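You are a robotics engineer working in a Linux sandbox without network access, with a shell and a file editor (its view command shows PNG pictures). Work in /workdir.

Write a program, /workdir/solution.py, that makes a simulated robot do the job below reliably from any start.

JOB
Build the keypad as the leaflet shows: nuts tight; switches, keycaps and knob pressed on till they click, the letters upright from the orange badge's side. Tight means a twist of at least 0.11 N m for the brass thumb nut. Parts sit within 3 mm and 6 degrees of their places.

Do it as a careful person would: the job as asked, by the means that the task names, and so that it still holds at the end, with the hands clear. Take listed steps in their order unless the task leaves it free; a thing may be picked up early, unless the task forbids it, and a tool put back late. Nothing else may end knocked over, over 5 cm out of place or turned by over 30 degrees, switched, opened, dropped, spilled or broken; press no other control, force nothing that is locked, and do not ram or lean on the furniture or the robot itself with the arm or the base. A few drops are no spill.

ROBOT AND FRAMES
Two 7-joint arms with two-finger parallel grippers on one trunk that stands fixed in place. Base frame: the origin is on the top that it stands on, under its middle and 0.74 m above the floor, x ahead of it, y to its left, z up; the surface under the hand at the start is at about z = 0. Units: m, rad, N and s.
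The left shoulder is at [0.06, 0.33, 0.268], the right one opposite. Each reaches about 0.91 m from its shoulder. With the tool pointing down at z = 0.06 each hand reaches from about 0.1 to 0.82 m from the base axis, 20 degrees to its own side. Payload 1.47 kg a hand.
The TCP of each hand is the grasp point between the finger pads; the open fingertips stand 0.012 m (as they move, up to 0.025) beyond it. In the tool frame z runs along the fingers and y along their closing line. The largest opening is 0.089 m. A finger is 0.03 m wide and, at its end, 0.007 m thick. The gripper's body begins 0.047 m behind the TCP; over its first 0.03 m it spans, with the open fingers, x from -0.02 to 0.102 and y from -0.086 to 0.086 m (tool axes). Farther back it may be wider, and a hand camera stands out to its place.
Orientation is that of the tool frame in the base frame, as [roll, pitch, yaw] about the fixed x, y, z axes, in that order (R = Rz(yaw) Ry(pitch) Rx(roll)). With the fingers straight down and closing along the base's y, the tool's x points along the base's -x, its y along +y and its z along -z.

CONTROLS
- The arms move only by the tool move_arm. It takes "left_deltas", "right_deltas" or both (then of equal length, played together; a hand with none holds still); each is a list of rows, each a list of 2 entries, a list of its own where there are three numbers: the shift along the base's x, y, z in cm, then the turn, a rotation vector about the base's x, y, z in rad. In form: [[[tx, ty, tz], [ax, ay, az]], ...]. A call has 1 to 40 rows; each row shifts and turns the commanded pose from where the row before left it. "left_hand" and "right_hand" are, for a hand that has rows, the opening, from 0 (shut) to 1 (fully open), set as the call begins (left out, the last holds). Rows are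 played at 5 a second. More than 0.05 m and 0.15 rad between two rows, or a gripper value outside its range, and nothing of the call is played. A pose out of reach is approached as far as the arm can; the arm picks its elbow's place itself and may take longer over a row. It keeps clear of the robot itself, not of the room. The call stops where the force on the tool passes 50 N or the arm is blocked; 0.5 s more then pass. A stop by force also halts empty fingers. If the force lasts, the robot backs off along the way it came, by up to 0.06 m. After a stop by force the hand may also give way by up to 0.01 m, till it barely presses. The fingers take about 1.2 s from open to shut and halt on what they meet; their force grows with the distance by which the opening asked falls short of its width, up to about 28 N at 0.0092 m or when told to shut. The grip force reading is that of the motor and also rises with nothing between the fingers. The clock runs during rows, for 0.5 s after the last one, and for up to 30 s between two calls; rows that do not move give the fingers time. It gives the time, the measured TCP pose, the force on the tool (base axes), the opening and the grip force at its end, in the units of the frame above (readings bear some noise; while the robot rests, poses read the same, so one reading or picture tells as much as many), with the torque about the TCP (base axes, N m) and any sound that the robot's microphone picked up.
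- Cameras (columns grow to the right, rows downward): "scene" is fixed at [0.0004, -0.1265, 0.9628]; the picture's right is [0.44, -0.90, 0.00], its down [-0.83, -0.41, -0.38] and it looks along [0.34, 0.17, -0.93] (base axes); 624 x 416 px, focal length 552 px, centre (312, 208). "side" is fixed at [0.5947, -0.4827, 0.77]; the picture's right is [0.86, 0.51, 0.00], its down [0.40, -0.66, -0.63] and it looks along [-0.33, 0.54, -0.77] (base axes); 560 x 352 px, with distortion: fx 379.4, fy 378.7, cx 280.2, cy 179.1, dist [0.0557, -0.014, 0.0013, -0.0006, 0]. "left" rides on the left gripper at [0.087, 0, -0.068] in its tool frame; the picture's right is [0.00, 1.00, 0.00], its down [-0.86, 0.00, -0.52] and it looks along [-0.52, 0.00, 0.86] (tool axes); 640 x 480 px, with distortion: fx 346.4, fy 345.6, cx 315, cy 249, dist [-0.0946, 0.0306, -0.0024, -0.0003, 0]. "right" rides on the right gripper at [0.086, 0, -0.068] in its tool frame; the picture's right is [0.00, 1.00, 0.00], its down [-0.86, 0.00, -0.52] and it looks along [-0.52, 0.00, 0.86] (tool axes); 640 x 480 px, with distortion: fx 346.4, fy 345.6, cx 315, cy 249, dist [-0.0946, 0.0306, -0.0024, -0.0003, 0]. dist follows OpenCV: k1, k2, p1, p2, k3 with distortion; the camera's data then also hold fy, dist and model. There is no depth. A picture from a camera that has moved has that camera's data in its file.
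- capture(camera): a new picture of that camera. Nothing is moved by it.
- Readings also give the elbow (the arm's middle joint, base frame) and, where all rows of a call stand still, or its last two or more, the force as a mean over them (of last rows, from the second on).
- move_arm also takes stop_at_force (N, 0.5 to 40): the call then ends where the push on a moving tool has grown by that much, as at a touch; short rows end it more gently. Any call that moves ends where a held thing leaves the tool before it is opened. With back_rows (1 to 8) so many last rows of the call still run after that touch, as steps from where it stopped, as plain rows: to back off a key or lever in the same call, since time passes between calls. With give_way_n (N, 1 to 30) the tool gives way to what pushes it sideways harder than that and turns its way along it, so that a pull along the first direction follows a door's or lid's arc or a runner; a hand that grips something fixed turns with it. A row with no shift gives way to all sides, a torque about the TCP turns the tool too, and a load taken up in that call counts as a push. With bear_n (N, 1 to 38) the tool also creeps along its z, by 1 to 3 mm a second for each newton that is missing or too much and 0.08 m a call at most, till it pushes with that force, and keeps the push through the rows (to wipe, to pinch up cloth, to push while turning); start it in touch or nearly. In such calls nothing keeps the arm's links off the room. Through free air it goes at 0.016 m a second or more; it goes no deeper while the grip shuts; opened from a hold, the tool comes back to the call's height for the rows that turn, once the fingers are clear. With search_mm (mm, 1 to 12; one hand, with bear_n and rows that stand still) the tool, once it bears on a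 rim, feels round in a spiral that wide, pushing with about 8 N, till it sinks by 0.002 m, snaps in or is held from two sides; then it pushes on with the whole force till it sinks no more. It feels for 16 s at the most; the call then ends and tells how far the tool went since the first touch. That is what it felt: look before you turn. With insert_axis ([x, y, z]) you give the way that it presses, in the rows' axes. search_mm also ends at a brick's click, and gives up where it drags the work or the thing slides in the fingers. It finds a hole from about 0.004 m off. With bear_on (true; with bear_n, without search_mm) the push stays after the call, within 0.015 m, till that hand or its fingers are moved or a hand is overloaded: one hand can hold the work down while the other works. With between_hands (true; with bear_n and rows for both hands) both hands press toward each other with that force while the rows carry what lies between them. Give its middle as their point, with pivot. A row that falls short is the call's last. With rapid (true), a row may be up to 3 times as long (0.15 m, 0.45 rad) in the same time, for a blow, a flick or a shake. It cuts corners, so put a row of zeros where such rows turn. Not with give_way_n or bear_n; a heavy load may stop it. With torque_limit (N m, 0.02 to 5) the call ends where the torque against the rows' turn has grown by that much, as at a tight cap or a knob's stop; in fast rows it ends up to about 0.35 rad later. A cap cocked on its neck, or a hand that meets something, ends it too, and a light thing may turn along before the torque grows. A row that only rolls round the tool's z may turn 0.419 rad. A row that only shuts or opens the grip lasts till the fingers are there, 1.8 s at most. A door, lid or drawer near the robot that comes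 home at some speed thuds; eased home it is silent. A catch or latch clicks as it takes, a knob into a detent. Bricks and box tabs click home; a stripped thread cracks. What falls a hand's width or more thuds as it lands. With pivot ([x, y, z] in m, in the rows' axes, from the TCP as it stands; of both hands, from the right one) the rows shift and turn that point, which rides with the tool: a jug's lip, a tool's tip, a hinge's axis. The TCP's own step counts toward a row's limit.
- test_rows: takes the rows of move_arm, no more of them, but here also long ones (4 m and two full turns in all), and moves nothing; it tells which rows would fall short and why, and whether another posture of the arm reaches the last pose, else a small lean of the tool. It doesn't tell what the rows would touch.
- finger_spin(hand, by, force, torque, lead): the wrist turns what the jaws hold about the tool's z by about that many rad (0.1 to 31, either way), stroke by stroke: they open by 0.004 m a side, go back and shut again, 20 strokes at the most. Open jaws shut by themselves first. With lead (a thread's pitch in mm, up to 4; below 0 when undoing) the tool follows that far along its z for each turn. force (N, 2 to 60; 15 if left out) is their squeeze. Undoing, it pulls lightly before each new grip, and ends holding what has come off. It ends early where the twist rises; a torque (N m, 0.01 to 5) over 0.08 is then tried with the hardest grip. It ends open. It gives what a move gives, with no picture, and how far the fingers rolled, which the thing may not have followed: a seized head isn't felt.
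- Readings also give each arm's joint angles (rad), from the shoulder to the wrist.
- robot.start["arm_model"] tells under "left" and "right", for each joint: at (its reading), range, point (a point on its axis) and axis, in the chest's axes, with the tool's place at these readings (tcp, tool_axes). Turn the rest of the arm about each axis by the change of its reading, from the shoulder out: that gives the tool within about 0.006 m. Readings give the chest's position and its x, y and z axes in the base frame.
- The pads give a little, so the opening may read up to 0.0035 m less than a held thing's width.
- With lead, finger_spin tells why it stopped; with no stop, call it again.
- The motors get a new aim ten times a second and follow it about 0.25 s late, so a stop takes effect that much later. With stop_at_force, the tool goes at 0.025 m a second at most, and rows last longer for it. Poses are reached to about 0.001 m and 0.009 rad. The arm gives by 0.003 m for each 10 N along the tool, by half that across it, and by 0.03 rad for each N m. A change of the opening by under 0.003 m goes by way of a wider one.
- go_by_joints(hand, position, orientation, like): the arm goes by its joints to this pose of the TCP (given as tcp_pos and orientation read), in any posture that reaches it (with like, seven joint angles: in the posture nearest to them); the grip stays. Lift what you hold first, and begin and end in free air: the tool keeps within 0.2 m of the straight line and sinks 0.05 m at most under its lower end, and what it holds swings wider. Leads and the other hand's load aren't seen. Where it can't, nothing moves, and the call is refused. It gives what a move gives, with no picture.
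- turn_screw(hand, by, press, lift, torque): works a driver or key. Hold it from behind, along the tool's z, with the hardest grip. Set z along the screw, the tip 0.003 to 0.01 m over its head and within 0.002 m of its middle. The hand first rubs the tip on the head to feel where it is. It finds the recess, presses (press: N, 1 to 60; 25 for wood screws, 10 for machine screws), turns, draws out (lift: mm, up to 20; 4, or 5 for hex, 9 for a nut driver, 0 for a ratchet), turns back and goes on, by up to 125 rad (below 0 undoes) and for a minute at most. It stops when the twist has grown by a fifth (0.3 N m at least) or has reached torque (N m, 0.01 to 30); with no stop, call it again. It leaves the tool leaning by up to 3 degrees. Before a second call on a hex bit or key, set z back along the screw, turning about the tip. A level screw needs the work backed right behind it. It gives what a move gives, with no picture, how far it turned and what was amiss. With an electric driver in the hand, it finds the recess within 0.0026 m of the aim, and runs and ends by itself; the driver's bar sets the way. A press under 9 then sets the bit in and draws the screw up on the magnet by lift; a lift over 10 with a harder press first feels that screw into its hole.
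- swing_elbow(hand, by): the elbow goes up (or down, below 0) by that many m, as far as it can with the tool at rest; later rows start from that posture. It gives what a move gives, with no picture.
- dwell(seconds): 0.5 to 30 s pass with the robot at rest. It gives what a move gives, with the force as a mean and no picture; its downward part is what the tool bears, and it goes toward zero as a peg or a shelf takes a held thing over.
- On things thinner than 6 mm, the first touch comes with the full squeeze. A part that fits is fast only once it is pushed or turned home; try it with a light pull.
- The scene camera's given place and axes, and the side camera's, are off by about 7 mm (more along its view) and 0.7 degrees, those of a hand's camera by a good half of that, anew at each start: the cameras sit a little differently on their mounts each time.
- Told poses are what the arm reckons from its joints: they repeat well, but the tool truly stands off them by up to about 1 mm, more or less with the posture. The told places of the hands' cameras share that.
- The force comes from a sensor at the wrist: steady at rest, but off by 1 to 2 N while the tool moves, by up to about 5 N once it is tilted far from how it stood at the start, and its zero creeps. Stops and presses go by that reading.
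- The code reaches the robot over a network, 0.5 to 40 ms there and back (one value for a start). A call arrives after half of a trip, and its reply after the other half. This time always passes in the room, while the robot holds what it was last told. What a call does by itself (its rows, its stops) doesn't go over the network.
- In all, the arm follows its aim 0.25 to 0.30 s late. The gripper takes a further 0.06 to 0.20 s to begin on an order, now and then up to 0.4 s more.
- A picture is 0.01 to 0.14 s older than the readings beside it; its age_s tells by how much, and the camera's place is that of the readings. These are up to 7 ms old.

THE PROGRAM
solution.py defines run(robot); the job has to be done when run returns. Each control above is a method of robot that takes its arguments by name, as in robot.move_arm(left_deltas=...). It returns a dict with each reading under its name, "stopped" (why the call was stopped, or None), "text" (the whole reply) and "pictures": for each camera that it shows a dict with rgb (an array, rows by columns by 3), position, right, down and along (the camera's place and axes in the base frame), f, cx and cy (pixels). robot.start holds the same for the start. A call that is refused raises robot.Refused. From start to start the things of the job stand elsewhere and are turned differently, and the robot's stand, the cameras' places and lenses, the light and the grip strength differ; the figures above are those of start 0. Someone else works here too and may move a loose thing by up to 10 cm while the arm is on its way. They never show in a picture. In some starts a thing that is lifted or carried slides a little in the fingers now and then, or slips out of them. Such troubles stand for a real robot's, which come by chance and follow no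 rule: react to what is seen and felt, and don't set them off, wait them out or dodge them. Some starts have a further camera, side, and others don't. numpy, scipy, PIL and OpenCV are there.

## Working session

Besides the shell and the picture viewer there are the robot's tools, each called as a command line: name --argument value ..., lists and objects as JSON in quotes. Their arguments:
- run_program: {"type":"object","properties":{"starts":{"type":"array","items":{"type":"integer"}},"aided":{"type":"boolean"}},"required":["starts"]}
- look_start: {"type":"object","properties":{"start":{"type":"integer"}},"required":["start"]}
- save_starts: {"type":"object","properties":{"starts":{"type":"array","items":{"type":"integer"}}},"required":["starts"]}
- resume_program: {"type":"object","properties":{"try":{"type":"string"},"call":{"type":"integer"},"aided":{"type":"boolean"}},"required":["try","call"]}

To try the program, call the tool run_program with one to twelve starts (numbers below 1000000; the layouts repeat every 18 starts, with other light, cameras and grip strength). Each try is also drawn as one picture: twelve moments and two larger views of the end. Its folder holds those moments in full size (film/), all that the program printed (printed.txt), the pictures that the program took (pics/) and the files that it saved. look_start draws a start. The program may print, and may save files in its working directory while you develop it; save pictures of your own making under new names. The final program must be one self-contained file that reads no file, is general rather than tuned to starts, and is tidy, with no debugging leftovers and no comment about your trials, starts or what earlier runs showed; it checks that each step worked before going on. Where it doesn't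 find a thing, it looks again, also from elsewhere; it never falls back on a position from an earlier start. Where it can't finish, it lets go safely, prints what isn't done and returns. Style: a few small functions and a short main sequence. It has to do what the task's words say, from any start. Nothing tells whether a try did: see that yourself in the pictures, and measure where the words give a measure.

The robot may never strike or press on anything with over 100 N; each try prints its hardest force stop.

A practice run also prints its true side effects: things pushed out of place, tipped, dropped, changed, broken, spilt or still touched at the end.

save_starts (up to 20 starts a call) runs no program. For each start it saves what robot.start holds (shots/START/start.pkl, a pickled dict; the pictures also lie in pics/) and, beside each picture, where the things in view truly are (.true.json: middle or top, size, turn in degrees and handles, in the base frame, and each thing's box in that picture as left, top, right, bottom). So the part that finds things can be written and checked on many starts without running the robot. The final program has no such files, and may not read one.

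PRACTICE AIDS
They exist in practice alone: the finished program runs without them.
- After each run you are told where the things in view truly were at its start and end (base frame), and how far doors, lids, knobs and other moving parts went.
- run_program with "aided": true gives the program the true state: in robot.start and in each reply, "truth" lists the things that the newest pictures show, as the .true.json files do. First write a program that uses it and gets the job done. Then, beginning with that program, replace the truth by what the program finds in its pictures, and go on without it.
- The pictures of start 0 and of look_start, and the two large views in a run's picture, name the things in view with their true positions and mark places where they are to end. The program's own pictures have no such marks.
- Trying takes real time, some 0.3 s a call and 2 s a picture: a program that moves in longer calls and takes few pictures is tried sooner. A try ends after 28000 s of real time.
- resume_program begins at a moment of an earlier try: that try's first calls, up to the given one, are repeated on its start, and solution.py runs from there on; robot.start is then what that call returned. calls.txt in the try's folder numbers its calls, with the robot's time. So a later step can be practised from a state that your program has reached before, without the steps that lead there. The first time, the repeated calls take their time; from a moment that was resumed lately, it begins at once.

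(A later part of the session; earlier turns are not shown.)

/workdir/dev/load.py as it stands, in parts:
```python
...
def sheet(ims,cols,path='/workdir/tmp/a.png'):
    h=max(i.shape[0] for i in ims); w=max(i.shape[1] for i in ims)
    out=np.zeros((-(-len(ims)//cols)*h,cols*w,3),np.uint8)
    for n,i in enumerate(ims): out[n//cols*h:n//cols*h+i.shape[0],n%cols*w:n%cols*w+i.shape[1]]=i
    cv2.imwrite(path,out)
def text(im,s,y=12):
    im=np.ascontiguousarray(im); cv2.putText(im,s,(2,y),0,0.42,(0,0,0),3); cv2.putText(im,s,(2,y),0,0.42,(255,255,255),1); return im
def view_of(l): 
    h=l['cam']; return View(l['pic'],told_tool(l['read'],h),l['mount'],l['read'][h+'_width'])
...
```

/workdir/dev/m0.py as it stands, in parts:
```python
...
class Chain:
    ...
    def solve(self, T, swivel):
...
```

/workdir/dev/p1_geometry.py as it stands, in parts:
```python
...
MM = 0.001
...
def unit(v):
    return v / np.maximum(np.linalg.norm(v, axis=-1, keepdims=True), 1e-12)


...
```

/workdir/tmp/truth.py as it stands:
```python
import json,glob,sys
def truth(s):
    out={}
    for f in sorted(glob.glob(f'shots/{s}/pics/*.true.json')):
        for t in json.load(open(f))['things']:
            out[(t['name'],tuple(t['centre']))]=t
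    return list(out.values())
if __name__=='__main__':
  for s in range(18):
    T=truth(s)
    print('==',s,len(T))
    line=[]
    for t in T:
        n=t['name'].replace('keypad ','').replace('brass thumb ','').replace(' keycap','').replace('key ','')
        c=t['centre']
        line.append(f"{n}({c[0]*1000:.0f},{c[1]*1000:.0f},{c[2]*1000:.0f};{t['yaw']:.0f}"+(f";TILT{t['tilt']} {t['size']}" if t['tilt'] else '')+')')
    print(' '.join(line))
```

```bash
cd /workdir; cat dev/load.py dev/m0.py dev/m1.py dev/m2.py dev/e10.py; cat dev/o.sh
```

```text
import sys, pickle, glob, time, json, os
for f in sorted(glob.glob('/workdir/dev/p[0-9]_*.py')): exec(compile(open(f).read(),f,'exec'))
np.set_printoptions(precision=3, suppress=True, linewidth=200)
def told_cam(p): return pose(p['position'],Rotation.from_matrix(np.array([p['right'],p['down'],p['along']]).T).as_matrix())
def told_tool(r,h): return pose(r[h+'_tcp_pos'],Rotation.from_euler('xyz',r[h+'_orientation']).as_matrix())
def overlay(v,items,box=None,k=3,step=1.5*MM):
    """items: (shape,T)"""
    uv=np.vstack([v.edge_points(s,T,step,[])[1] for s,T in items]+[np.zeros((0,2))])
    if box is None: box=(0,0,640,480)
    elif np.isscalar(box): c=(uv.max(0)+uv.min(0))/2 if len(uv) else np.array([320,240]); box=(c[0]-box,c[1]-box,c[0]+box,c[1]+box)
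    x0,y0=int(box[0]),int(box[1]); w,h=int(round(box[2]-box[0])),int(round(box[3]-box[1]))
    im=cv2.warpAffine(v.rgb[:,:,::-1].astype(np.uint8),np.array([[k,0,-k*x0+(k-1)/2],[0,k,-k*y0+(k-1)/2]],float),(k*w,k*h),flags=cv2.INTER_CUBIC)
    for u in uv: cv2.circle(im,tuple(np.round((k*(u-[x0,y0])+(k-1)/2)*16).astype(int)),12,(255,0,255),-1,cv2.LINE_AA,4)
    return im
def sheet(ims,cols,path='/workdir/tmp/a.png'):
    h=max(i.shape[0] for i in ims); w=max(i.shape[1] for i in ims)
    out=np.zeros((-(-len(ims)//cols)*h,cols*w,3),np.uint8)
    for n,i in enumerate(ims): out[n//cols*h:n//cols*h+i.shape[0],n%cols*w:n%cols*w+i.shape[1]]=i
    cv2.imwrite(path,out)
def text(im,s,y=12):
    im=np.ascontiguousarray(im); cv2.putText(im,s,(2,y),0,0.42,(0,0,0),3); cv2.putText(im,s,(2,y),0,0.42,(255,255,255),1); return im
def view_of(l): 
    h=l['cam']; return View(l['pic'],told_tool(l['read'],h),l['mount'],l['read'][h+'_width'])
def rectify(v,F,a,b,k=2.0,ticks=20,gamma=0.7):
    """plane x-y of frame F; a,b ranges in mm; a runs right, b runs up"""
    A=np.arange(a[0],a[1],1/k); B=np.arange(b[1],b[0],-1/k)
    P=np.stack([*np.meshgrid(A,B),np.zeros((len(B),len(A)))],-1)*MM
    uv=v.project(apply(F,P)).astype(np.float32)
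    im=cv2.remap(np.uint8(255*(v.rgb[:,:,::-1]/255)**gamma),uv,None,cv2.INTER_CUBIC)
    if ticks:
        o=im.copy()
        for x in range(-1000,1000,ticks):
            if a[0]<=x<a[1]: cv2.line(o,(int((x-a[0])*k),0),(int((x-a[0])*k),len(B)),(255,0,255),1); cv2.putText(im,str(x),(int((x-a[0])*k)+1,10),0,0.3,(0,0,255)); cv2.putText(o,str(x),(int((x-a[0])*k)+1,10),0,0.3,(0,0,255))
            if b[0]<=x<b[1]: cv2.line(o,(0,int((b[1]-x)*k)),(len(A),int((b[1]-x)*k)),(255,0,255),1); cv2.putText(im,str(x),(1,int((b[1]-x)*k)-1),0,0.3,(0,0,255)); cv2.putText(o,str(x),(1,int((b[1]-x)*k)-1),0,0.3,(0,0,255))
        im=cv2.addWeighted(im,0.7,o,0.3,0)
    return im
import pickle, sys, time
np.set_printoptions(precision=3, suppress=True, linewidth=200)
DOWN = np.diag([-1., 1., -1.])
MOUNT = pose([0.0866, 0, -0.0677], np.array([[0,1,0],[-0.856,0,-0.517],[-0.517,0,0.856]]).T)
def hand_pose(at, yaw=0.0, pitch=0.0):
    return pose(at, yaw * Z) @ pose(turn=DOWN) @ pose(turn=pitch * Y)
class Chain:
    def __init__(self, start, side):
        model = start['arm_model'][side]
        self.at, self.range = np.array(model['at']), np.array(model['range'])
        self.points = np.array(model['point']) + start['chest position']
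        self.axes = unit(np.array(model['axis']))
        self.tool = pose(np.array(model['tcp']) + start['chest position'], Rotation.from_matrix(np.array(model['tool_axes']).T).as_matrix())
    def place(self, q):
        T, points, axes = np.eye(4), [], []
        for point, axis, angle in zip(self.points, self.axes, q - self.at):
            points.append(apply(T, point)); axes.append(T[:3, :3] @ axis)
            step = pose(turn=axis * angle); step[:3, 3] = point - step[:3, :3] @ point
            T = T @ step
        return T @ self.tool, np.array(points), np.array(axes)
    def solve(self, T, swivel):
        out = T[:3, 3] - 0.2 * T[:3, 2] - self.points[0]
        q = np.array([self.axes[0][2] * np.arctan2(out[1], out[0]), 0, swivel, 2.0, 0, 1.14, 0])
        now, _, axes = self.place(q)
        q[6] = np.arctan2(np.cross(now[:3, 0], T[:3, 0]) @ axes[6], now[:3, 0] @ T[:3, 0])
        for _ in range(40):
            now, points, axes = self.place(q)
            error = np.r_[T[:3, 3] - now[:3, 3], 0.3 * rotvec(T[:3, :3] @ now[:3, :3].T)]
            if np.linalg.norm(error) < 3e-4:
                q[[0, 4, 6]] = (q[[0, 4, 6]] + np.pi) % (2 * np.pi) - np.pi
                return q
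            J = np.vstack([np.cross(axes, now[:3, 3] - points).T, 0.3 * axes.T]); J[:, 2] = 0
            step = J.T @ np.linalg.solve(J @ J.T + 1e-4 * np.eye(6), error)
            q = q + step / max(1, np.abs(step).max() / 0.5)
STILL=[[0,0,0],[0,0,0]]
class Dev:
    def __init__(s, robot):
        s.r=robot; s.last=robot.start; s.log=[]; s.ch={h:Chain(robot.start,h) for h in ('left','right')}
        s.goal={h:s.now(h) for h in s.ch}
        sys.stdout=open('out.txt','w',buffering=1)
    def now(s,h): return pose(s.last[h+'_tcp_pos'],Rotation.from_euler('xyz',s.last[h+'_orientation']).as_matrix())
    def show(s,h,tag=''):
        r=s.last; n=s.now(h); g=s.goal[h]
        print(tag,h[0],n[:3,3]*1e3,'e',(n[:3,3]-g[:3,3])*1e3,(rotvec(n[:3,:3]@g[:3,:3].T)*1e3).round(0),'q',r[h+'_joint angles'],'F',r[h+'_force'],'T',r[h+'_ft_torque'],'w',r[h+'_width'],r[h+'_grasp_force'],'t',r['time_s'],r['stopped'] or '',[l for l in r['text'].split('\n') if not l.startswith(('left_','right_','chest','time','stopped','left joints','right joints'))])
    def travel(s,h,T,swivels=(0,0.4,-0.4,0.8,-0.8)):
        for sw in swivels:
            q=s.ch[h].solve(T,sw)
            if q is None or (q<s.ch[h].range[:,0]+0.1).any() or (q>s.ch[h].range[:,1]-0.02).any() or abs(s.ch[h].place(q)[1][3,1])>0.47: continue
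            try:
                t=time.time()
                s.last=s.r.go_by_joints(hand=h,position=T[:3,3].tolist(),orientation=Rotation.from_matrix(T[:3,:3]).as_euler('xyz').tolist(),like=q.tolist())
            except s.r.Refused as e:
                print('refused',e); continue
            s.goal[h]=T.copy(); s.show(h,f'travel {time.time()-t:.1f} {q.round(2)}'); return True
        print('no posture',h,T[:3,3]); return False
    def line(s,h,T,step=0.03,tail=0,**kw):
        g=s.goal[h]; d=T[:3,3]-g[:3,3]; w=rotvec(T[:3,:3]@g[:3,:3].T)
        n=int(max(1,np.ceil(np.linalg.norm(d)/step),np.ceil(np.linalg.norm(w)/0.14)))
        s.last=s.r.move_arm(**{h+'_deltas':[[(d*100/n).tolist(),(w/n).tolist()]]*n+[STILL]*tail},**kw)
        s.goal[h]=T.copy(); s.show(h,'line')
        if s.last['stopped']: s.goal[h]=s.now(h)
    def by(s,h,d,**kw): s.line(h,pose(np.array(d)*MM)@s.goal[h],**kw)
    def grip(s,h,w,**kw): s.line(h,s.goal[h],**{h+'_hand':float(np.clip(w/0.0889,0,1))},**kw)
    def cap(s,c,tag=''):
        r=s.r.capture(camera=c)
        s.log.append(dict(cam=c,tag=tag,pic=r['pictures'][c],truth=r.get('truth'),read={k:v for k,v in s.last.items() if k not in('pictures',)}))
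        return s.log[-1]
    def aimpose(s,c,dist,yaw,elev):
        T=hand_pose([0,0,0],yaw,elev-0.543); C=T@MOUNT
        return pose(np.array(c)-dist*C[:3,2]-C[:3,3])@T
    def save(s): pickle.dump(s.log,open('log.pkl','wb'))
class Dv(Dev):
    def calibrate(s,h):
        shots=[]
        for w in (0.0889,0.05,0.022):
            s.grip(h,w); l=s.cap(h,'finger'); shots.append((l['pic'],s.last[h+'_width']))
        p=l['pic']; told=pose(p['position'],Rotation.from_matrix(np.array([p['right'],p['down'],p['along']]).T).as_matrix())
        m,r,n=fit_mount(shots,MOUNT0); print('mount',h,(inv(MOUNT0)@m)[:3,3]*1e3,r,n)
        if not hasattr(s,'mount'): s.mount={}
        s.mount[h]=m
    def look(s,h,tag=''):
        l=s.cap(h,tag); l['mount']=s.mount[h]
        return View(l['pic'],s.now(h),s.mount[h],s.last[h+'_width'])
    def truth(s,name,near=None):
        T=[t for t in (s.last.get('truth') or s.r.start['truth']) if name in t['name']] or [t for t in s.r.start['truth'] if name in t['name']]
        t=T[0] if near is None else min(T,key=lambda t:np.hypot(t['centre'][0]-near[0],t['centre'][1]-near[1]))
        print('truth',t['name'],t['centre'],t['yaw'],t['tilt'],t['foot_top_z'])
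        return pose([*t['centre'][:2],t['foot_top_z'][0]],np.radians(t['yaw'])*Z)
    def precise(s,h,T,tol=0.3e-3,tries=4):
        aim=T.copy()
        for k in range(tries):
            s.line(h,aim)
            e=T[:3,3]-s.now(h)[:3,3]; w=rotvec(T[:3,:3]@s.now(h)[:3,:3].T)
            if np.hypot(*e[:2])<tol and abs(w[2])<0.003: break
            if k<tries-1: s.line(h,pose([0,0,0.004])@aim)
    def snap(s,name,v,items):
        im=v.rgb[:,:,::-1].astype(np.uint8); im=cv2.resize(im,None,fx=2,fy=2,interpolation=cv2.INTER_CUBIC)
        for sh,T in items:
            for u in v.edge_points(sh,T,1.5*MM,[])[1]: cv2.circle(im,tuple(np.round((2*u+0.5)*16).astype(int)),12,(255,0,255),-1,cv2.LINE_AA,4)
        cv2.imwrite(f'v{len(s.log):03d}_{name}.jpg',im)
MOUNT0=pose([0.0866,0,-0.0677],Rotation.from_matrix(MOUNT[:3,:3]).as_matrix())
def ps(T): return f'{T[:3,3]*1e3} {np.degrees(Rotation.from_matrix(T[:3,:3]).as_euler("xyz")).round(2)}'
def grasp_pose(T,flip,width,tipz,dx=0):
    """tool over part T, closing along the part's y; fingertips at tipz in the part's frame"""
    return T@pose([dx,0,tipz+tip_reach(width)],flip*np.pi*Z)@pose(turn=DOWN)
def upright(T):
    return pose(T[:3,3],np.arctan2(T[1,0],T[0,0])*Z)
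FLAT=[3*MM,3*MM,0.7*MM,0.004,0.004,0.05]
LEVELS={'foam':0.0117,'circuit board':0.0147,'plate':0.0163}; TOP=0.0213
def stack(level):
    s=list(SHAPES['base'])
    for k,z in LEVELS.items():
        if z<level-1e-4: s+=[Solid(o.paint,o.corners+[0,0,z]) for o in SHAPES[k]]
    return s
def resume(robot,start,run):
    st=pickle.load(open(f'/workdir/shots/{start}/start.pkl','rb'))
    robot.start['arm_model']=st['arm_model']; robot.start['chest position']=st['chest position']
    b=Dv(robot); b.mount=pickle.load(open(f'/workdir/runs/{run}/mount.pkl','rb'))
    return b
def exact(b,h,T,up=0.006,tol=0.25e-3,tries=4):
    aim=T.copy()
    for k in range(tries):
        b.line(h,aim); n=b.now(h)
        e=T[:3,3]-n[:3,3]; w=rotvec(T[:3,:3]@n[:3,:3].T)
        if np.hypot(*e[:2])<tol and abs(w[2])<0.005: break
        if k<tries-1:
            aim=pose(e*[0.7,0.7,0])@aim
            b.line(h,pose([0,0,up])@aim)
    return aim
def pick(b,h,key,T,w,tipz,yaws,squeeze=0.02):
    sh=SHAPES[key]
    for yaw in yaws:
        G=T@pose([0,0,tipz+tip_reach(w)],yaw*Z)@pose(turn=DOWN)
        if b.travel(h,pose([0,0,0.06])@G): break
    b.grip(h,w+0.02)
    v=b.look(h,key); T,q=fit_edges([v],sh,T,[4*MM,4*MM,0.5*MM,0.004,0.004,0.1],(8,5,3,2,2),0.7*MM); print(key,ps(T),q); b.snap(key,v,[(sh,T)])
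    T=upright(T); G=T@pose([0,0,tipz+tip_reach(w)],yaw*Z)@pose(turn=DOWN)
    b.grip(h,w+0.008)
    b.line(h,pose([0,0,0.015])@G); b.line(h,G,step=0.005,stop_at_force=4)
    b.grip(h,w-squeeze); b.by(h,[0,0,0]); H=inv(b.now(h))@T; print('H0',ps(H))
    b.by(h,[0,0,60])
    v=b.look(h,'held'); T,q=fit_edges([v],sh,v.tool@H,[2*MM,0.5*MM,1*MM,0.01,0.03,0.01],(6,4,3,2,2),0.7*MM); H=inv(v.tool)@T; print('held',ps(H),q); b.snap('held',v,[(sh,T)])
    return H
def over(b,h,key,H,B,place):
    sh=SHAPES[key]; st=stack(1)
    P=B@place@inv(H)
    b.travel(h,pose([0,0,0.05])@P)
    v=b.look(h,'over'); T,q=fit_edges([v],sh,v.tool@H,[2*MM,0.5*MM,1*MM,0.01,0.03,0.01],(4,3,2,2),0.7*MM); H=inv(v.tool)@T; print('held',ps(H),q)
    B,q=fit_edges([v],st,B,FLAT,(6,4,3,2,2),1.5*MM,[(T,sh)]); print('base',ps(B),q); b.snap('over',v,[(sh,T),(st,B)])
    return H,upright(B)
def at(x,y,z=0,yaw=0): return pose([x*MM,y*MM,z*MM],np.radians(yaw)*Z)
def call(b,h,name,**kw):
    b.last=getattr(b.r,name)(**kw); b.show(h,name); b.goal[h]=b.now(h)
def tr(b,h,*names):
    l=b.cap(h); print('   TRUTH',[(t['name'][-6:],t['centre'],t['yaw'],t['tilt'],t['foot_top_z']) for t in l['truth'] if any(n in t['name'] for n in names) and abs(t['centre'][0]-0.315)<0.03 and abs(t['centre'][1])<0.11])
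def roll(b,h,a,step,**kw):
    n=int(np.ceil(abs(a)/step)); R0=b.now(h)[:3,:3]
    b.last=b.r.move_arm(**{h+'_deltas':[[[0,0,0],[0,0,-a/n]]]*n},**kw); b.goal[h]=b.now(h)
    b.show(h,f'roll {a} {kw} went {-rotvec(b.now(h)[:3,:3]@R0.T)[2]:.3f}')
def pick2(b,h,key,T,w,tipz,turns,dx=0.0,squeeze=0.02,slack=4):
    """grasp closing along the part's y (turned by one of turns), offset dx along the part's x"""
    sh=SHAPES[key]; ok=False
    for turn,flip in turns:
        L=pose(turn=turn*Z)@pose([dx,0,tipz+tip_reach(w)],flip*np.pi*Z)@pose(turn=DOWN)
        if b.travel(h,pose([0,0,0.06])@T@L): ok=True; break
    assert ok
    b.grip(h,w+0.02)
    v=b.look(h,key); T,q=fit_edges([v],sh,T,[slack*MM,slack*MM,0.5*MM,0.004,0.004,0.1],(16,12,8,5,3,2,2)[0 if slack>4 else 2:],0.7*MM); print(key,ps(T),q); b.snap(key,v,[(sh,T)])
    T=upright(T); G=T@L
    b.grip(h,w+0.008)
    b.line(h,pose([0,0,0.015])@G); b.line(h,G,step=0.005,stop_at_force=4)
    b.grip(h,w-squeeze); b.by(h,[0,0,0]); H=inv(b.now(h))@T@pose(turn=turn*Z); print('H0',ps(H))
    b.by(h,[0,0,60])
    v=b.look(h,'held'); T,q=fit_edges([v],sh,v.tool@H,[2*MM,1*MM,1*MM,0.01,0.03,0.01],(6,4,3,2,2),0.7*MM); H=inv(v.tool)@T; print('held',ps(H),q); b.snap('held',v,[(sh,T)])
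    return H
def put(b,h,key,H,B,x,z0,z1,force):
    H,B=over(b,h,key,H,B,at(x,0,z0))
    aim=exact(b,h,B@at(x,0,z0)@inv(H),tries=2)
    v=b.look(h,'near'); b.snap('near',v,[(SHAPES[key],v.tool@H),(stack(1),B)])
    b.line(h,pose([0,0,(z1-z0)*MM-0.002])@aim,step=0.001,stop_at_force=4)
    print('z above base',(inv(B)@b.now(h)@H)[:3,3]*1e3); tr(b,h,key)
    for f in force:
        b.by(h,[0,0,0],tail=5,bear_n=f); b.goal[h]=b.now(h)
        print('z above base',(inv(B)@b.now(h)@H)[:3,3]*1e3); tr(b,h,key)
    v=b.look(h,'down'); b.snap('down',v,[(SHAPES[key],v.tool@H),(stack(1),B)])
    b.grip(h,b.last[h+'_width']+0.008); b.by(h,[0,0,60]); tr(b,h,key)
    v=b.look(h,'done'); b.snap('done',v,[(SHAPES[key],B@at(x,0,z1))])
    return B
def put2(b,h,key,H,B,x,z0,z1,force,yaw=0):
    H,B=over(b,h,key,H,B,at(x,0,z0,yaw))
    aim=exact(b,h,B@at(x,0,z0,yaw)@inv(H),tries=2)
    v=b.look(h,'near'); b.snap('near',v,[(SHAPES[key],v.tool@H),(stack(1),B)])
    b.line(h,pose([0,0,(z1-z0)*MM-0.002])@aim,step=0.001,stop_at_force=3)
    print('z above base',(inv(B)@b.now(h)@H)[:3,3]*1e3); tr(b,h,key)
    for f in force:
        b.by(h,[0,0,-14],step=0.0005,stop_at_force=f)
        print('z above base',(inv(B)@b.now(h)@H)[:3,3]*1e3); tr(b,h,key)
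    v=b.look(h,'down'); b.snap('down',v,[(SHAPES[key],v.tool@H),(stack(1),B)])
    b.grip(h,b.last[h+'_width']+0.008); b.by(h,[0,0,60]); tr(b,h,key)
    v=b.look(h,'done'); b.snap('done',v,[(SHAPES[key],B@at(x,0,z1))])
    return B
def put3(b,h,key,H,B,x,z0,off=(0,0),f0=12):
    H,B=over(b,h,key,H,B,at(x,0,z0))
    aim=exact(b,h,B@at(x+off[0],off[1],z0)@inv(H),tries=1)
    b.line(h,pose([0,0,-0.012])@aim,step=0.001,stop_at_force=3)
    print('z above base',(inv(B)@b.now(h)@H)[:3,3]*1e3); tr(b,h,'key')
    b.by(h,[0,0,0],tail=2,bear_n=f0,search_mm=3); b.goal[h]=b.now(h)
    print('z above base',(inv(B)@b.now(h)@H)[:3,3]*1e3); tr(b,h,'key')
    for f in (15,19):
        if 'heard' in b.last['text']: break
        b.by(h,[0,0,0],tail=5,bear_n=f); b.goal[h]=b.now(h); print('z above base',(inv(B)@b.now(h)@H)[:3,3]*1e3)
    b.grip(h,b.last[h+'_width']+0.008); b.by(h,[0,0,60]); b.goal[h]=b.now(h); tr(b,h,'key')
    v=b.look(h,'done'); b.snap('done',v,[])
    return B
def run(robot):
    b=Dv(robot); rad=np.radians
    b.travel('left',hand_pose([0.28,0.2,0.15],0.0)); b.calibrate('left')
    b.travel('right',hand_pose([0.28,-0.2,0.15],0.0)); b.calibrate('right'); b.grip('right',0.0889)
    pickle.dump(b.mount,open('mount.pkl','wb'))
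    # the left hand as the right camera sees it
    for yaw,w in ((0,0.022),(90,0.022),(90,0.06),(180,0.022),(135,0.022)):
        b.travel('left',hand_pose([0.28,0.13,0.15],rad(yaw))); b.grip('left',w)
        if b.travel('right',b.aimpose([0.28,0.13,0.24],0.36,rad(90),rad(5))): b.look('right','hand')
    b.travel('left',hand_pose([0.28,0.45,0.25],0.0))
    for c,d,yaw,el in (([0.04,0,0.07],0.27,180,35),([0.04,0,0.07],0.3,130,30),([0.04,0,0.07],0.3,180,65),([0.04,0,0.07],0.3,-130,30),([0.06,-0.33,0.05],0.3,-130,45),([0.06,-0.33,0.05],0.3,180,45),([0.5,0,0.08],0.4,0,45),([0.5,-0.1,0.08],0.35,60,45)):
        if b.travel('right',b.aimpose(c,d,rad(yaw),rad(el))): b.look('right','room')
    b.travel('right',hand_pose([0.28,-0.4,0.25],0.3))
    b.grip('left',0.0889)
    for h,s in (('left',1),('right',-1)):
        for x,y,yaw in ((0.28,0.3,s*15),(0.28,0.07,0),(0.34,0.07,180),(0.34,0.3,180)):
            if b.travel(h,hand_pose([x,s*y,0.27],rad(yaw))): b.look(h,'survey')
        b.travel(h,hand_pose([0.28,s*0.45,0.25],s*1.5))
    b.save()
#!/bin/bash
cat $(ls -d /workdir/runs/$1* | head -1)/out.txt | sed 's/ q \[[^]]*\]//; s/; the commanded pose now lies.*tool got//' | grep -v '^left_\|^right_\|^chest' | cut -c1-${2:-400}
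```

```bash
cd /workdir; python3 tmp/truth.py | head -150; nproc; free -m
```

```text
== 0 16
base(315,50,22;-90) foam strip(413,120,19;-90) circuit board(234,-191,18;1) switch plate(335,288,20;0) nut(419,-20,14;-96) nut(263,384,6;135) switch(234,54,16;123) switch(269,65,16;92) switch(261,-139,16;-160) switch(397,-170,16;176) switch(348,-81,16;-16) red(128,92,6;30) green(490,-207,6;161) yellow(168,17,6;-139) blue(237,-11,14;-90) white(210,-142,14;117)
== 1 16
base(271,-22,22;-159) foam strip(413,120,19;-90) circuit board(413,-100,27;-90) switch plate(335,288,20;0) nut(147,194,6;110) nut(235,215,14;73) switch(180,274,7;159;TILT99 [0.016, 0.016, 0.016]) switch(135,81,8;-162) switch(151,352,8;106) switch(255,-300,8;19) switch(324,-159,16;18) red(193,-157,11;125;TILT27 [0.018, 0.018, 0.012]) green(259,77,14;-16) yellow(132,-190,6;-134) blue(256,-212,14;-123) white(294,-294,6;95)
== 2 16
base(315,50,22;-90) foam strip(413,120,19;-90) circuit board(347,-110,18;3) switch plate(335,288,20;0) nut(193,-87,8;-83;TILT50 [0.017, 0.017, 0.011]) nut(166,45,6;-21) switch(205,358,8;-32) switch(451,372,8;69) switch(256,-197,16;-149) switch(166,-243,8;25) switch(169,220,8;-117) red(150,-102,6;-124) green(271,-158,14;122) yellow(185,-9,6;106) blue(122,195,6;47) white(206,58,14;58)
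== 3 16
base(295,-101,22;81) foam strip(413,-30,19;-90) circuit board(413,-250,27;-90) switch plate(335,138,20;0) nut(118,-30,6;66) nut(78,-22,6;117) switch(139,13,8;-91) switch(271,74,16;33) switch(474,195,8;-41) switch(217,-306,16;-161) switch(210,51,16;-117) red(368,-107,14;-165) green(208,-261,14;119) yellow(215,-116,14;142) blue(213,-183,14;-7) white(143,-201,6;-12)
== 4 16
base(315,0,22;-90) foam strip(413,70,19;-90) circuit board(413,-150,27;-90) switch plate(335,238,20;0) nut(220,297,6;-108) nut(127,-110,6;77) switch(319,191,16;-125) switch(184,-157,8;-104) switch(176,126,8;19) switch(129,-192,8;20) switch(148,-233,8;-63) red(260,-317,6;102) green(130,-149,6;-35) yellow(278,-209,14;51) blue(429,-334,6;-99) white(295,-254,14;165)
== 5 16
base(100,-155,18;113;TILT4 [0.2, 0.052, 0.027]) foam strip(363,-30,19;-90) circuit board(291,-338,18;3) switch plate(285,138,20;0) nut(88,-24,6;95) nut(262,-15,14;-74) switch(142,52,12;137;TILT42 [0.016, 0.016, 0.016]) switch(281,190,8;69) switch(302,-194,16;-106) switch(102,58,8;39) switch(266,-52,16;-59) red(149,-451,6;23) green(243,-90,14;43) yellow(282,-371,14;-19) blue(221,1,14;159) white(269,-141,14;-149)
== 6 16
base(315,-50,22;-90) foam strip(413,20,19;-90) circuit board(281,-336,17;-40;TILT5 [0.196, 0.042, 0.02]) switch plate(335,188,20;0) nut(195,242,6;-123) nut(172,-54,6;-144) switch(271,74,16;144) switch(138,30,8;-9) switch(77,93,8;-139) switch(213,-191,16;98) switch(189,-103,8;19) red(291,-216,14;-25) green(366,-119,14;-173) yellow(376,-166,14;-104) blue(123,-34,6;-104) white(232,-112,14;-171)
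== 7 16
base(330,-57,22;-104) foam strip(413,20,19;-90) circuit board(413,-200,27;-90) switch plate(335,188,20;0) nut(137,-76,6;63) nut(154,138,6;-125) switch(167,-3,8;-83) switch(312,83,16;24) switch(179,164,7;-82;TILT127 [0.016, 0.016, 0.016]) switch(320,306,8;84) switch(127,-30,8;35) red(269,-314,14;-164) green(237,-136,14;16) yellow(202,-232,14;-10) blue(319,-351,6;-102) white(340,-254,14;130)
== 8 16
base(265,0,22;-90) foam strip(363,70,19;-90) circuit board(363,-150,27;-90) switch plate(285,238,20;0) nut(319,-18,14;-88) nut(183,-69,14;7) switch(139,-38,9;49;TILT12 [0.016, 0.016, 0.016]) switch(51,-161,8;-47) switch(106,1,8;-48) switch(190,-134,16;132) switch(135,164,7;92;TILT99 [0.016, 0.016, 0.016]) red(202,75,14;16) green(161,-244,14;-163) yellow(74,-200,6;134) blue(305,-141,14;30) white(109,52,6;126)
== 9 16
base(341,135,22;-97) foam strip(413,120,19;-90) circuit board(413,-100,27;-90) switch plate(335,288,20;0) nut(201,94,14;172) nut(234,-61,14;-126) switch(281,355,7;-36;TILT99 [0.016, 0.016, 0.016]) switch(278,224,16;-133) switch(331,-205,16;107) switch(88,96,8;79) switch(248,-186,16;-88) red(210,-104,14;54) green(157,245,6;-11) yellow(499,-217,6;-80) blue(346,-113,14;170) white(312,-258,6;67)
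== 10 16
base(271,-24,21;12;TILT1 [0.2, 0.052, 0.027]) foam strip(413,-30,19;-90) circuit board(234,-373,18;-145) switch plate(335,138,20;0) nut(176,161,6;-74) nut(67,81,6;-78) switch(360,191,9;63;TILT10 [0.016, 0.016, 0.016]) switch(213,-218,16;174) switch(409,275,8;40) switch(178,86,7;172;TILT99 [0.016, 0.016, 0.016]) switch(90,-21,8;-172) red(217,-437,6;111) green(463,-437,6;38) yellow(336,-151,14;-120) blue(365,-277,14;-175) white(140,-10,6;-158)
== 11 16
base(296,-101,22;88) foam strip(413,20,19;-90) circuit board(380,-248,23;-92;TILT14 [0.196, 0.042, 0.02]) switch plate(335,188,20;0) nut(363,-81,14;-14) nut(101,-21,6;79) switch(231,-160,16;37) switch(223,0,16;92) switch(179,45,7;-1;TILT99 [0.016, 0.016, 0.016]) switch(212,-255,16;162) switch(154,-11,8;124) red(340,-344,6;-126) green(166,-132,6;19) yellow(233,-292,14;137) blue(290,-320,14;137) white(125,-142,6;-28)
== 12 16
base(265,0,22;-90) foam strip(363,70,19;-90) circuit board(317,-300,15;-166;TILT7 [0.196, 0.042, 0.02]) switch plate(285,238,20;0) nut(72,9,6;180) nut(387,-83,14;-103) switch(113,-29,8;142) switch(203,11,16;-61) switch(99,214,8;0) switch(126,-163,7;-81;TILT127 [0.016, 0.016, 0.016]) switch(311,-193,16;37) red(212,-191,14;-7) green(118,54,6;-70) yellow(292,-136,14;128) blue(70,-257,6;-113) white(119,102,6;-98)
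== 13 16
base(143,33,14;-86) foam strip(413,70,19;-90) circuit board(412,-267,20;-89;TILT6 [0.196, 0.042, 0.02]) switch plate(335,238,20;0) nut(293,102,14;-138) nut(277,334,6;134) switch(222,-26,16;-127) switch(350,-117,16;129) switch(224,26,16;-101) switch(300,191,16;17) switch(138,-106,8;104) red(363,41,14;63) green(363,122,14;128) yellow(483,-239,6;77) blue(250,-309,6;-28) white(341,-46,14;75)
== 14 16
base(265,-132,22;-91) foam strip(363,70,19;-90) circuit board(363,-150,27;-90) switch plate(285,238,20;0) nut(162,260,14;170) nut(54,172,6;11) switch(213,-57,16;-180) switch(256,151,16;100) switch(111,-42,8;-101) switch(117,12,8;-60) switch(173,195,16;18) red(107,-102,6;30) green(303,86,14;-84) yellow(439,-288,6;-139) blue(179,-215,14;-114) white(268,-327,6;36)
== 15 16
base(315,0,22;-90) foam strip(413,70,19;-90) circuit board(333,-190,23;-1;TILT3 [0.196, 0.042, 0.02]) switch plate(335,238,20;0) nut(157,-143,6;116) nut(109,154,6;111) switch(366,-84,16;135) switch(248,-128,16;49) switch(284,-124,16;-157) switch(438,-51,16;59) switch(393,-257,16;21) red(124,63,6;-40) green(194,79,12;-149;TILT45 [0.018, 0.018, 0.012]) yellow(242,29,14;-54) blue(186,-83,6;168) white(321,-285,12;-34;TILT33 [0.018, 0.018, 0.012])
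== 16 16
base(315,-50,22;-90) foam strip(413,20,19;-90) circuit board(413,-200,27;-90) switch plate(335,188,20;0) nut(115,-12,6;108) nut(220,283,6;-96) switch(258,-9,16;19) switch(122,-155,8;-94) switch(352,-297,16;163) switch(368,-43,16;30) switch(178,-326,7;-48;TILT99 [0.016, 0.016, 0.016]) red(140,-236,6;66) green(201,-183,14;-54) yellow(431,-366,6;72) blue(187,-85,6;44) white(241,-224,14;-141)
== 17 16
base(265,0,22;-90) foam strip(363,70,19;-90) circuit board(344,-134,26;-90;TILT25 [0.196, 0.042, 0.02]) switch plate(285,238,20;0) nut(156,357,6;138) nut(122,-7,6;6) switch(210,157,16;-94) switch(212,-56,16;-173) switch(169,-260,16;-18) switch(102,-95,8;60) switch(446,-236,8;67) red(356,-356,6;57) green(207,42,14;49) yellow(60,-117,6;-41) blue(144,123,12;-122;TILT30 [0.018, 0.018, 0.012]) white(391,-311,6;-71;TILT180 [0.018, 0.018, 0.012])
2
               total        used        free      shared  buff/cache   available
Mem:            3984         282        3628          13         291        3702
Swap:              0           0           0
```

```bash
cd /workdir; cat > dev/t.py <<'E'
exec(open('/workdir/dev/load.py').read())
L=pickle.load(open('/workdir/runs/017_start12/log.pkl','rb'))
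for i,l in enumerate(L): print(i,l['cam'],l['tag'],l['read'][l['cam']+'_tcp_pos'],l['read'][l['cam']+'_orientation'])
sheet([text(l['pic']['rgb'][:,:,::-1],str(i)) for i,l in enumerate(L) if l['tag']=='room'],3)
E
python3 dev/t.py
```

```text
0 left finger [0.2799, 0.2001, 0.1495] [3.141, -0.003, 3.141]
1 left finger [0.2799, 0.2001, 0.1495] [3.141, -0.003, 3.141]
2 left finger [0.2799, 0.2001, 0.1494] [3.141, -0.003, 3.141]
3 right finger [0.2802, -0.1998, 0.1498] [3.138, 0.002, -3.138]
4 right finger [0.2802, -0.1997, 0.1498] [3.138, 0.002, -3.14]
5 right finger [0.2802, -0.1997, 0.1498] [3.138, 0.002, -3.14]
6 right hand [0.28, -0.0651, 0.412] [-3.138, 0.456, -1.571]
7 right hand [0.28, -0.0652, 0.4119] [-3.136, 0.456, -1.569]
8 right hand [0.28, -0.0652, 0.4119] [-3.136, 0.456, -1.569]
9 right hand [0.28, -0.0652, 0.4119] [-3.136, 0.456, -1.569]
10 right hand [0.28, -0.0652, 0.4119] [-3.136, 0.456, -1.569]
11 right room [0.0813, 0.0, 0.2366] [3.14, -0.067, 0.0]
12 right room [0.0859, -0.0554, 0.2579] [3.14, 0.017, -0.871]
13 right room [0.0865, 0.0555, 0.258] [3.14, 0.021, 0.873]
14 right room [0.4495, -0.0005, 0.3758] [3.141, -0.241, 3.136]
15 right room [0.4821, -0.1311, 0.3272] [-3.14, -0.243, -2.092]
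16 left survey [0.2798, 0.3, 0.2698] [3.138, 0.004, -2.88]
17 left survey [0.2805, 0.0703, 0.2696] [3.138, 0.0, 3.138]
18 left survey [0.3403, 0.0705, 0.2702] [-3.14, 0.004, 0.005]
19 left survey [0.3407, 0.2992, 0.2696] [-3.14, 0.002, 0.004]
20 right survey [0.2799, -0.2999, 0.27] [-3.139, 0.002, 2.88]
21 right survey [0.28, -0.0697, 0.2704] [-3.136, 0.002, 3.138]
22 right survey [0.34, -0.0697, 0.2698] [-3.14, 0.003, 0.002]
23 right survey [0.34, -0.2997, 0.2702] [-3.141, 0.001, -0.002]
```

View /workdir/tmp/a.png

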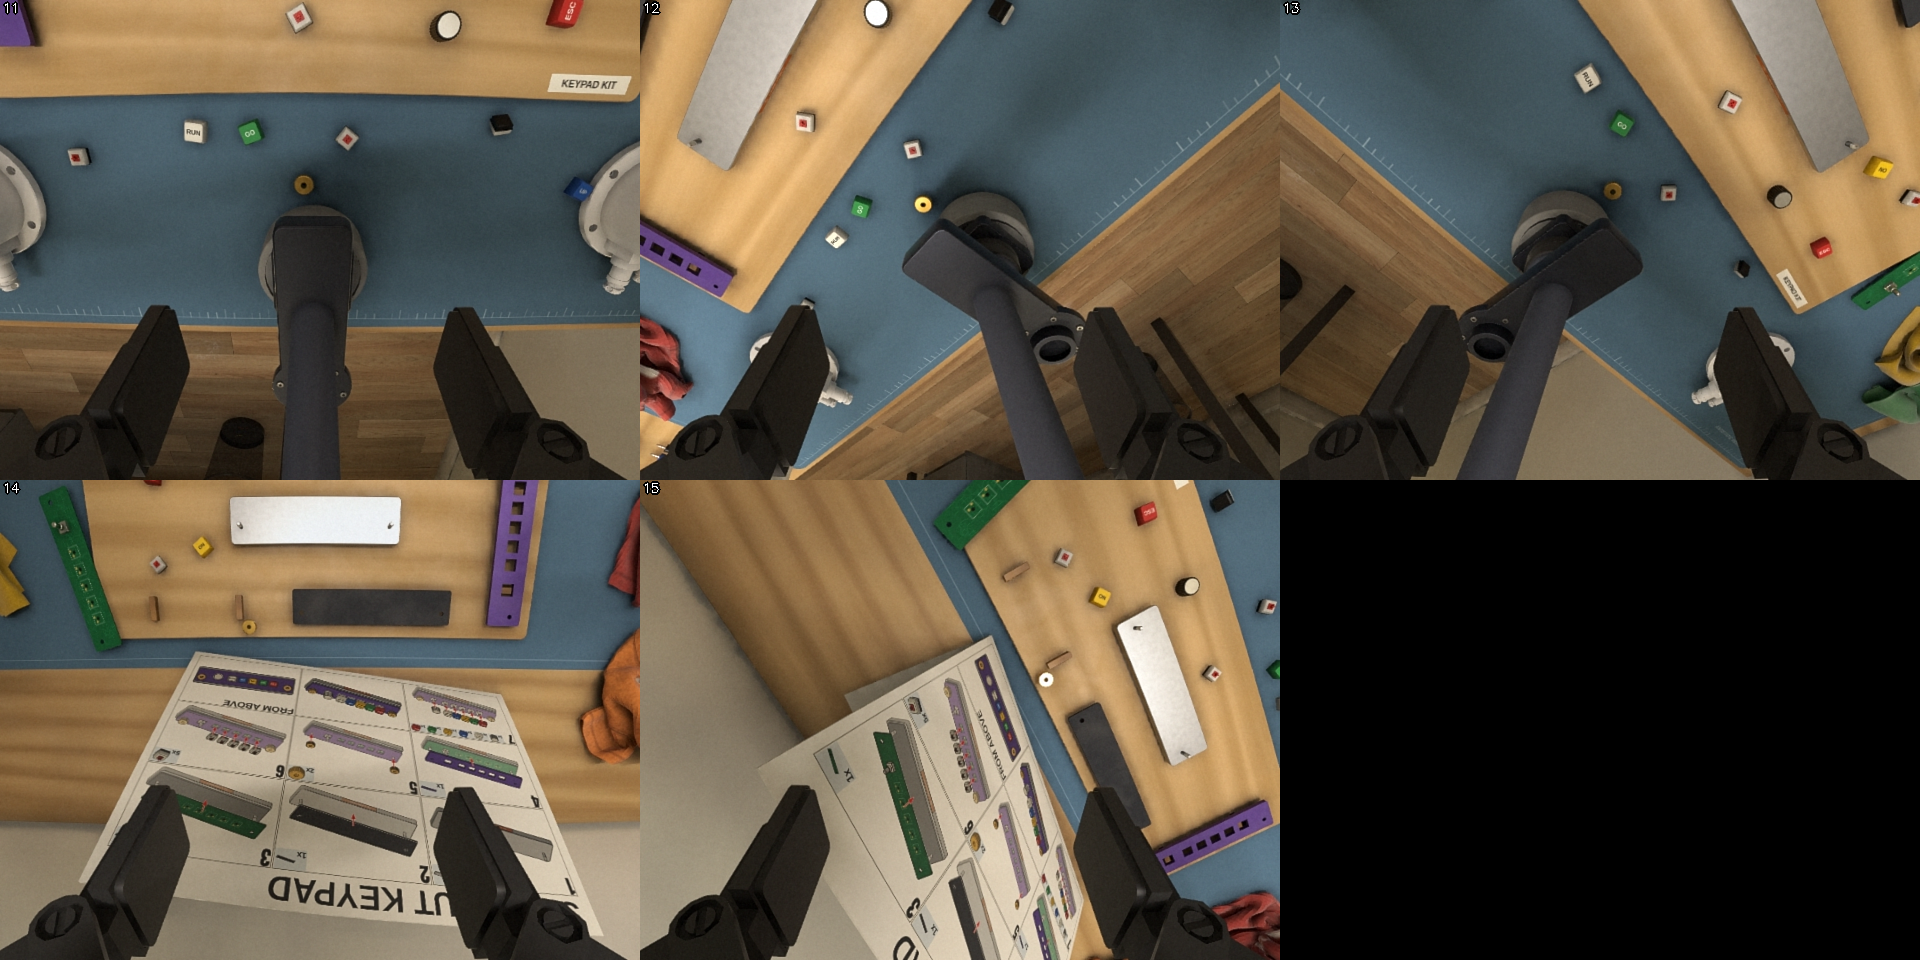

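```bash
cd /workdir; cat > dev/t.py <<'E'
exec(open('/workdir/dev/load.py').read())
L=pickle.load(open('/workdir/runs/017_start12/log.pkl','rb'))
V={i:view_of(L[i]) for i in range(11,24)}
def ray(v,uv):
    K=np.array([[v.focal[0],0,v.centre[0]],[0,v.focal[1],v.centre[1]],[0,0,1]])
    p=cv2.undistortPoints(np.array([[uv]],float),K,v.dist)[0,0]
    return v.eye, unit(v.camera[:3,:3]@np.r_[p,1])
def tri(*obs):
    A=np.zeros((3,3)); b=np.zeros(3); R=[]
    for i,uv in obs:
        o,d=ray(V[i],uv); M=np.eye(3)-np.outer(d,d); A+=M; b+=M@o; R.append((o,M))
    p=np.linalg.solve(A,b); return (p*1e3).round(1), [round(np.linalg.norm(M@(p-o))*1e3,1) for o,M in R]
def onz(i,uv,z):
    o,d=ray(V[i],uv); return ((o+d*(z*MM-o[2])/d[2])*1e3).round(1)
if __name__=='__main__':
    ims=[]
    for i in (11,12,13):
        im=np.uint8(255*(V[i].rgb[:,:,::-1]/255)**0.55)[150:450,220:480 if i==12 else 420] if i!=13 else np.uint8(255*(V[i].rgb[:,:,::-1]/255)**0.55)[150:450,160:420]
        ims.append(cv2.resize(im,None,fx=2.5,fy=2.5,interpolation=cv2.INTER_CUBIC))
    sheet(ims,3)
E
python3 dev/t.py; cp dev/t.py dev/tri.py
```

```text
(no output)
```

View /workdir/tmp/a.png

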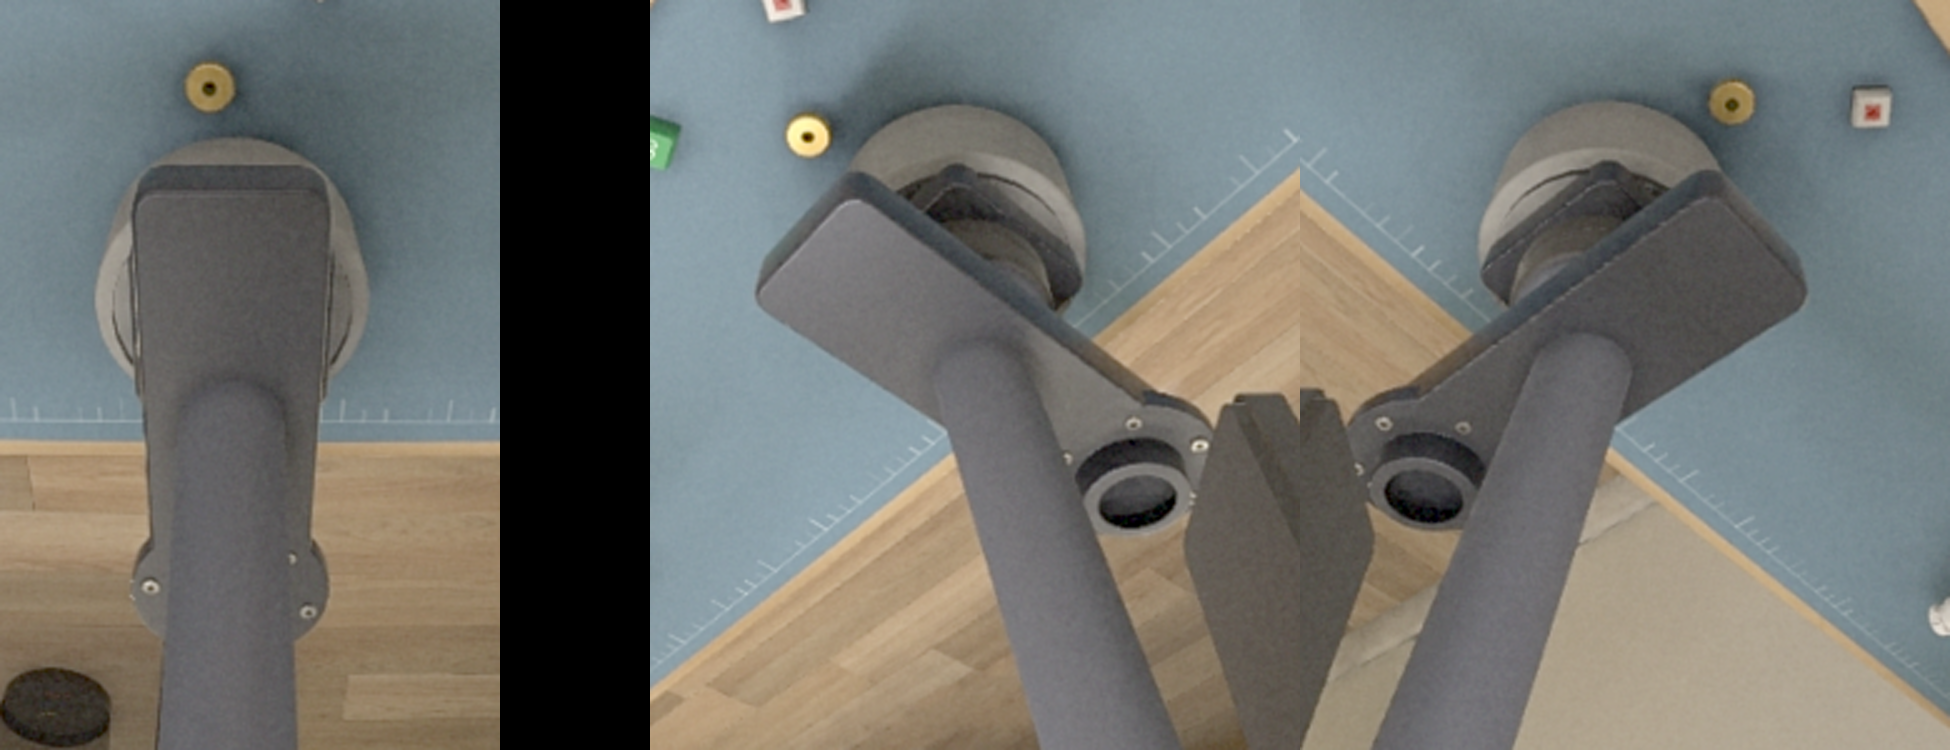

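```bash
cd /workdir; cat > dev/t.py <<'E'
__name__='x'
exec(open('/workdir/dev/tri.py').read())
def c(i,x,y):
    ox={11:(0,220),12:(650,220),13:(1300,160)}[i]
    return i,((x-ox[0])/2.5+ox[1],y/2.5+150)
print('A',tri(c(11,138,195),c(12,757,293),c(13,1712,195)))
print('B',tri(c(11,326,193),c(12,857,196),c(13,1808,295)))
print('Alow',tri(c(11,142,168),c(13,1710,170)))
print('pole',tri(c(11,233,425),c(12,985,385),c(13,1580,375)))
print('screw',tri(c(11,308,611),c(12,1200,445)))
print('foot front',onz(*c(11,235,137),0),onz(*c(12,960,103),0),onz(*c(13,1610,101),0))
print('nut',tri(c(11,210,88),c(12,808,136),c(13,1732,103)))
# pole axis: planes
def plane(i,a,b):
    o,d=ray(V[i],c(i,*a)[1]); o,e=ray(V[i],c(i,*b)[1]); n=unit(np.cross(d,e)); return n,n@o
P=[plane(11,(233,425),(229,748)),plane(12,(985,385),(1106,748)),plane(13,(1580,375),(1440,748))]
for z in (0.1,0.2,0.3,0.5):
    A=np.array([p[0][:2] for p in P]); b=np.array([p[1]-p[0][2]*z for p in P]); print(z,np.linalg.lstsq(A,b,rcond=None)[0])
print('pole width',np.linalg.norm(onz(*c(11,180,425),105)-onz(*c(11,286,425),105)))
print('board',onz(14,(86,158),8),onz(14,(527,157),8),onz(12,(750-640,313),8),onz(13,(1800-1280,314),8))
print('leaf',onz(14,(195,172),0),onz(14,(501,214),0),onz(15,(991-640,156),0),tri((14,(195,172)),(15,(351,156))),tri((14,(80,398)),(15,(118,288))))
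print('rests',onz(14,(153,118),17),onz(14,(153,140),17),onz(14,(239,116),17),onz(14,(239,138),17))
# mosaic
ims=[]
for i in range(16,24):
    ims.append(text(V[i].rgb[:,:,::-1].astype(np.uint8),str(i)))
sheet(ims,3)
E
python3 dev/t.py
```

```text
A (array([ 71.2,  24.3, 104.7]), [np.float64(1.0), np.float64(0.9), np.float64(0.5)])
B (array([ 71. , -24.5, 104.3]), [np.float64(0.6), np.float64(1.1), np.float64(0.6)])
Alow (array([72.4, 25.3, 91.3]), [np.float64(0.8), np.float64(0.8)])
pole (array([ -4.5,   0.3, 109.5]), [np.float64(1.7), np.float64(1.9), np.float64(0.4)])
screw (array([-87.3, -27. , 107.9]), [np.float64(0.0), np.float64(0.0)])
foot front [49.4 -0.2  0. ] [ 31.8 -38.7   0. ] [32.2 38.1  0. ]
nut (array([71.9,  9. ,  9.7]), [np.float64(0.2), np.float64(0.1), np.float64(0.1)])
0.1 [-0.002 -0.   ]
0.2 [-0.027  0.001]
0.3 [-0.052  0.001]
0.5 [-0.101  0.003]
pole width 32.50061537878937
board [ 397.7 -305.9    8. ] [396.6 282.2   8. ] [150.1 276.1   8. ] [ 155.2 -279.     8. ]
leaf [ 419.  -160.6    0. ] [475.5 262.    0. ] [ 419.  -156.2    0. ] (array([ 418.9, -157.2,    9.3]), [np.float64(0.7), np.float64(0.7)]) (array([ 566.3, -178.2,  264.1]), [np.float64(1.3), np.float64(1.3)])
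rests [ 350.  -202.8   17. ] [ 376.7 -205.9   17. ] [349.6 -93.6  17. ] [376.  -94.9  17. ]
```

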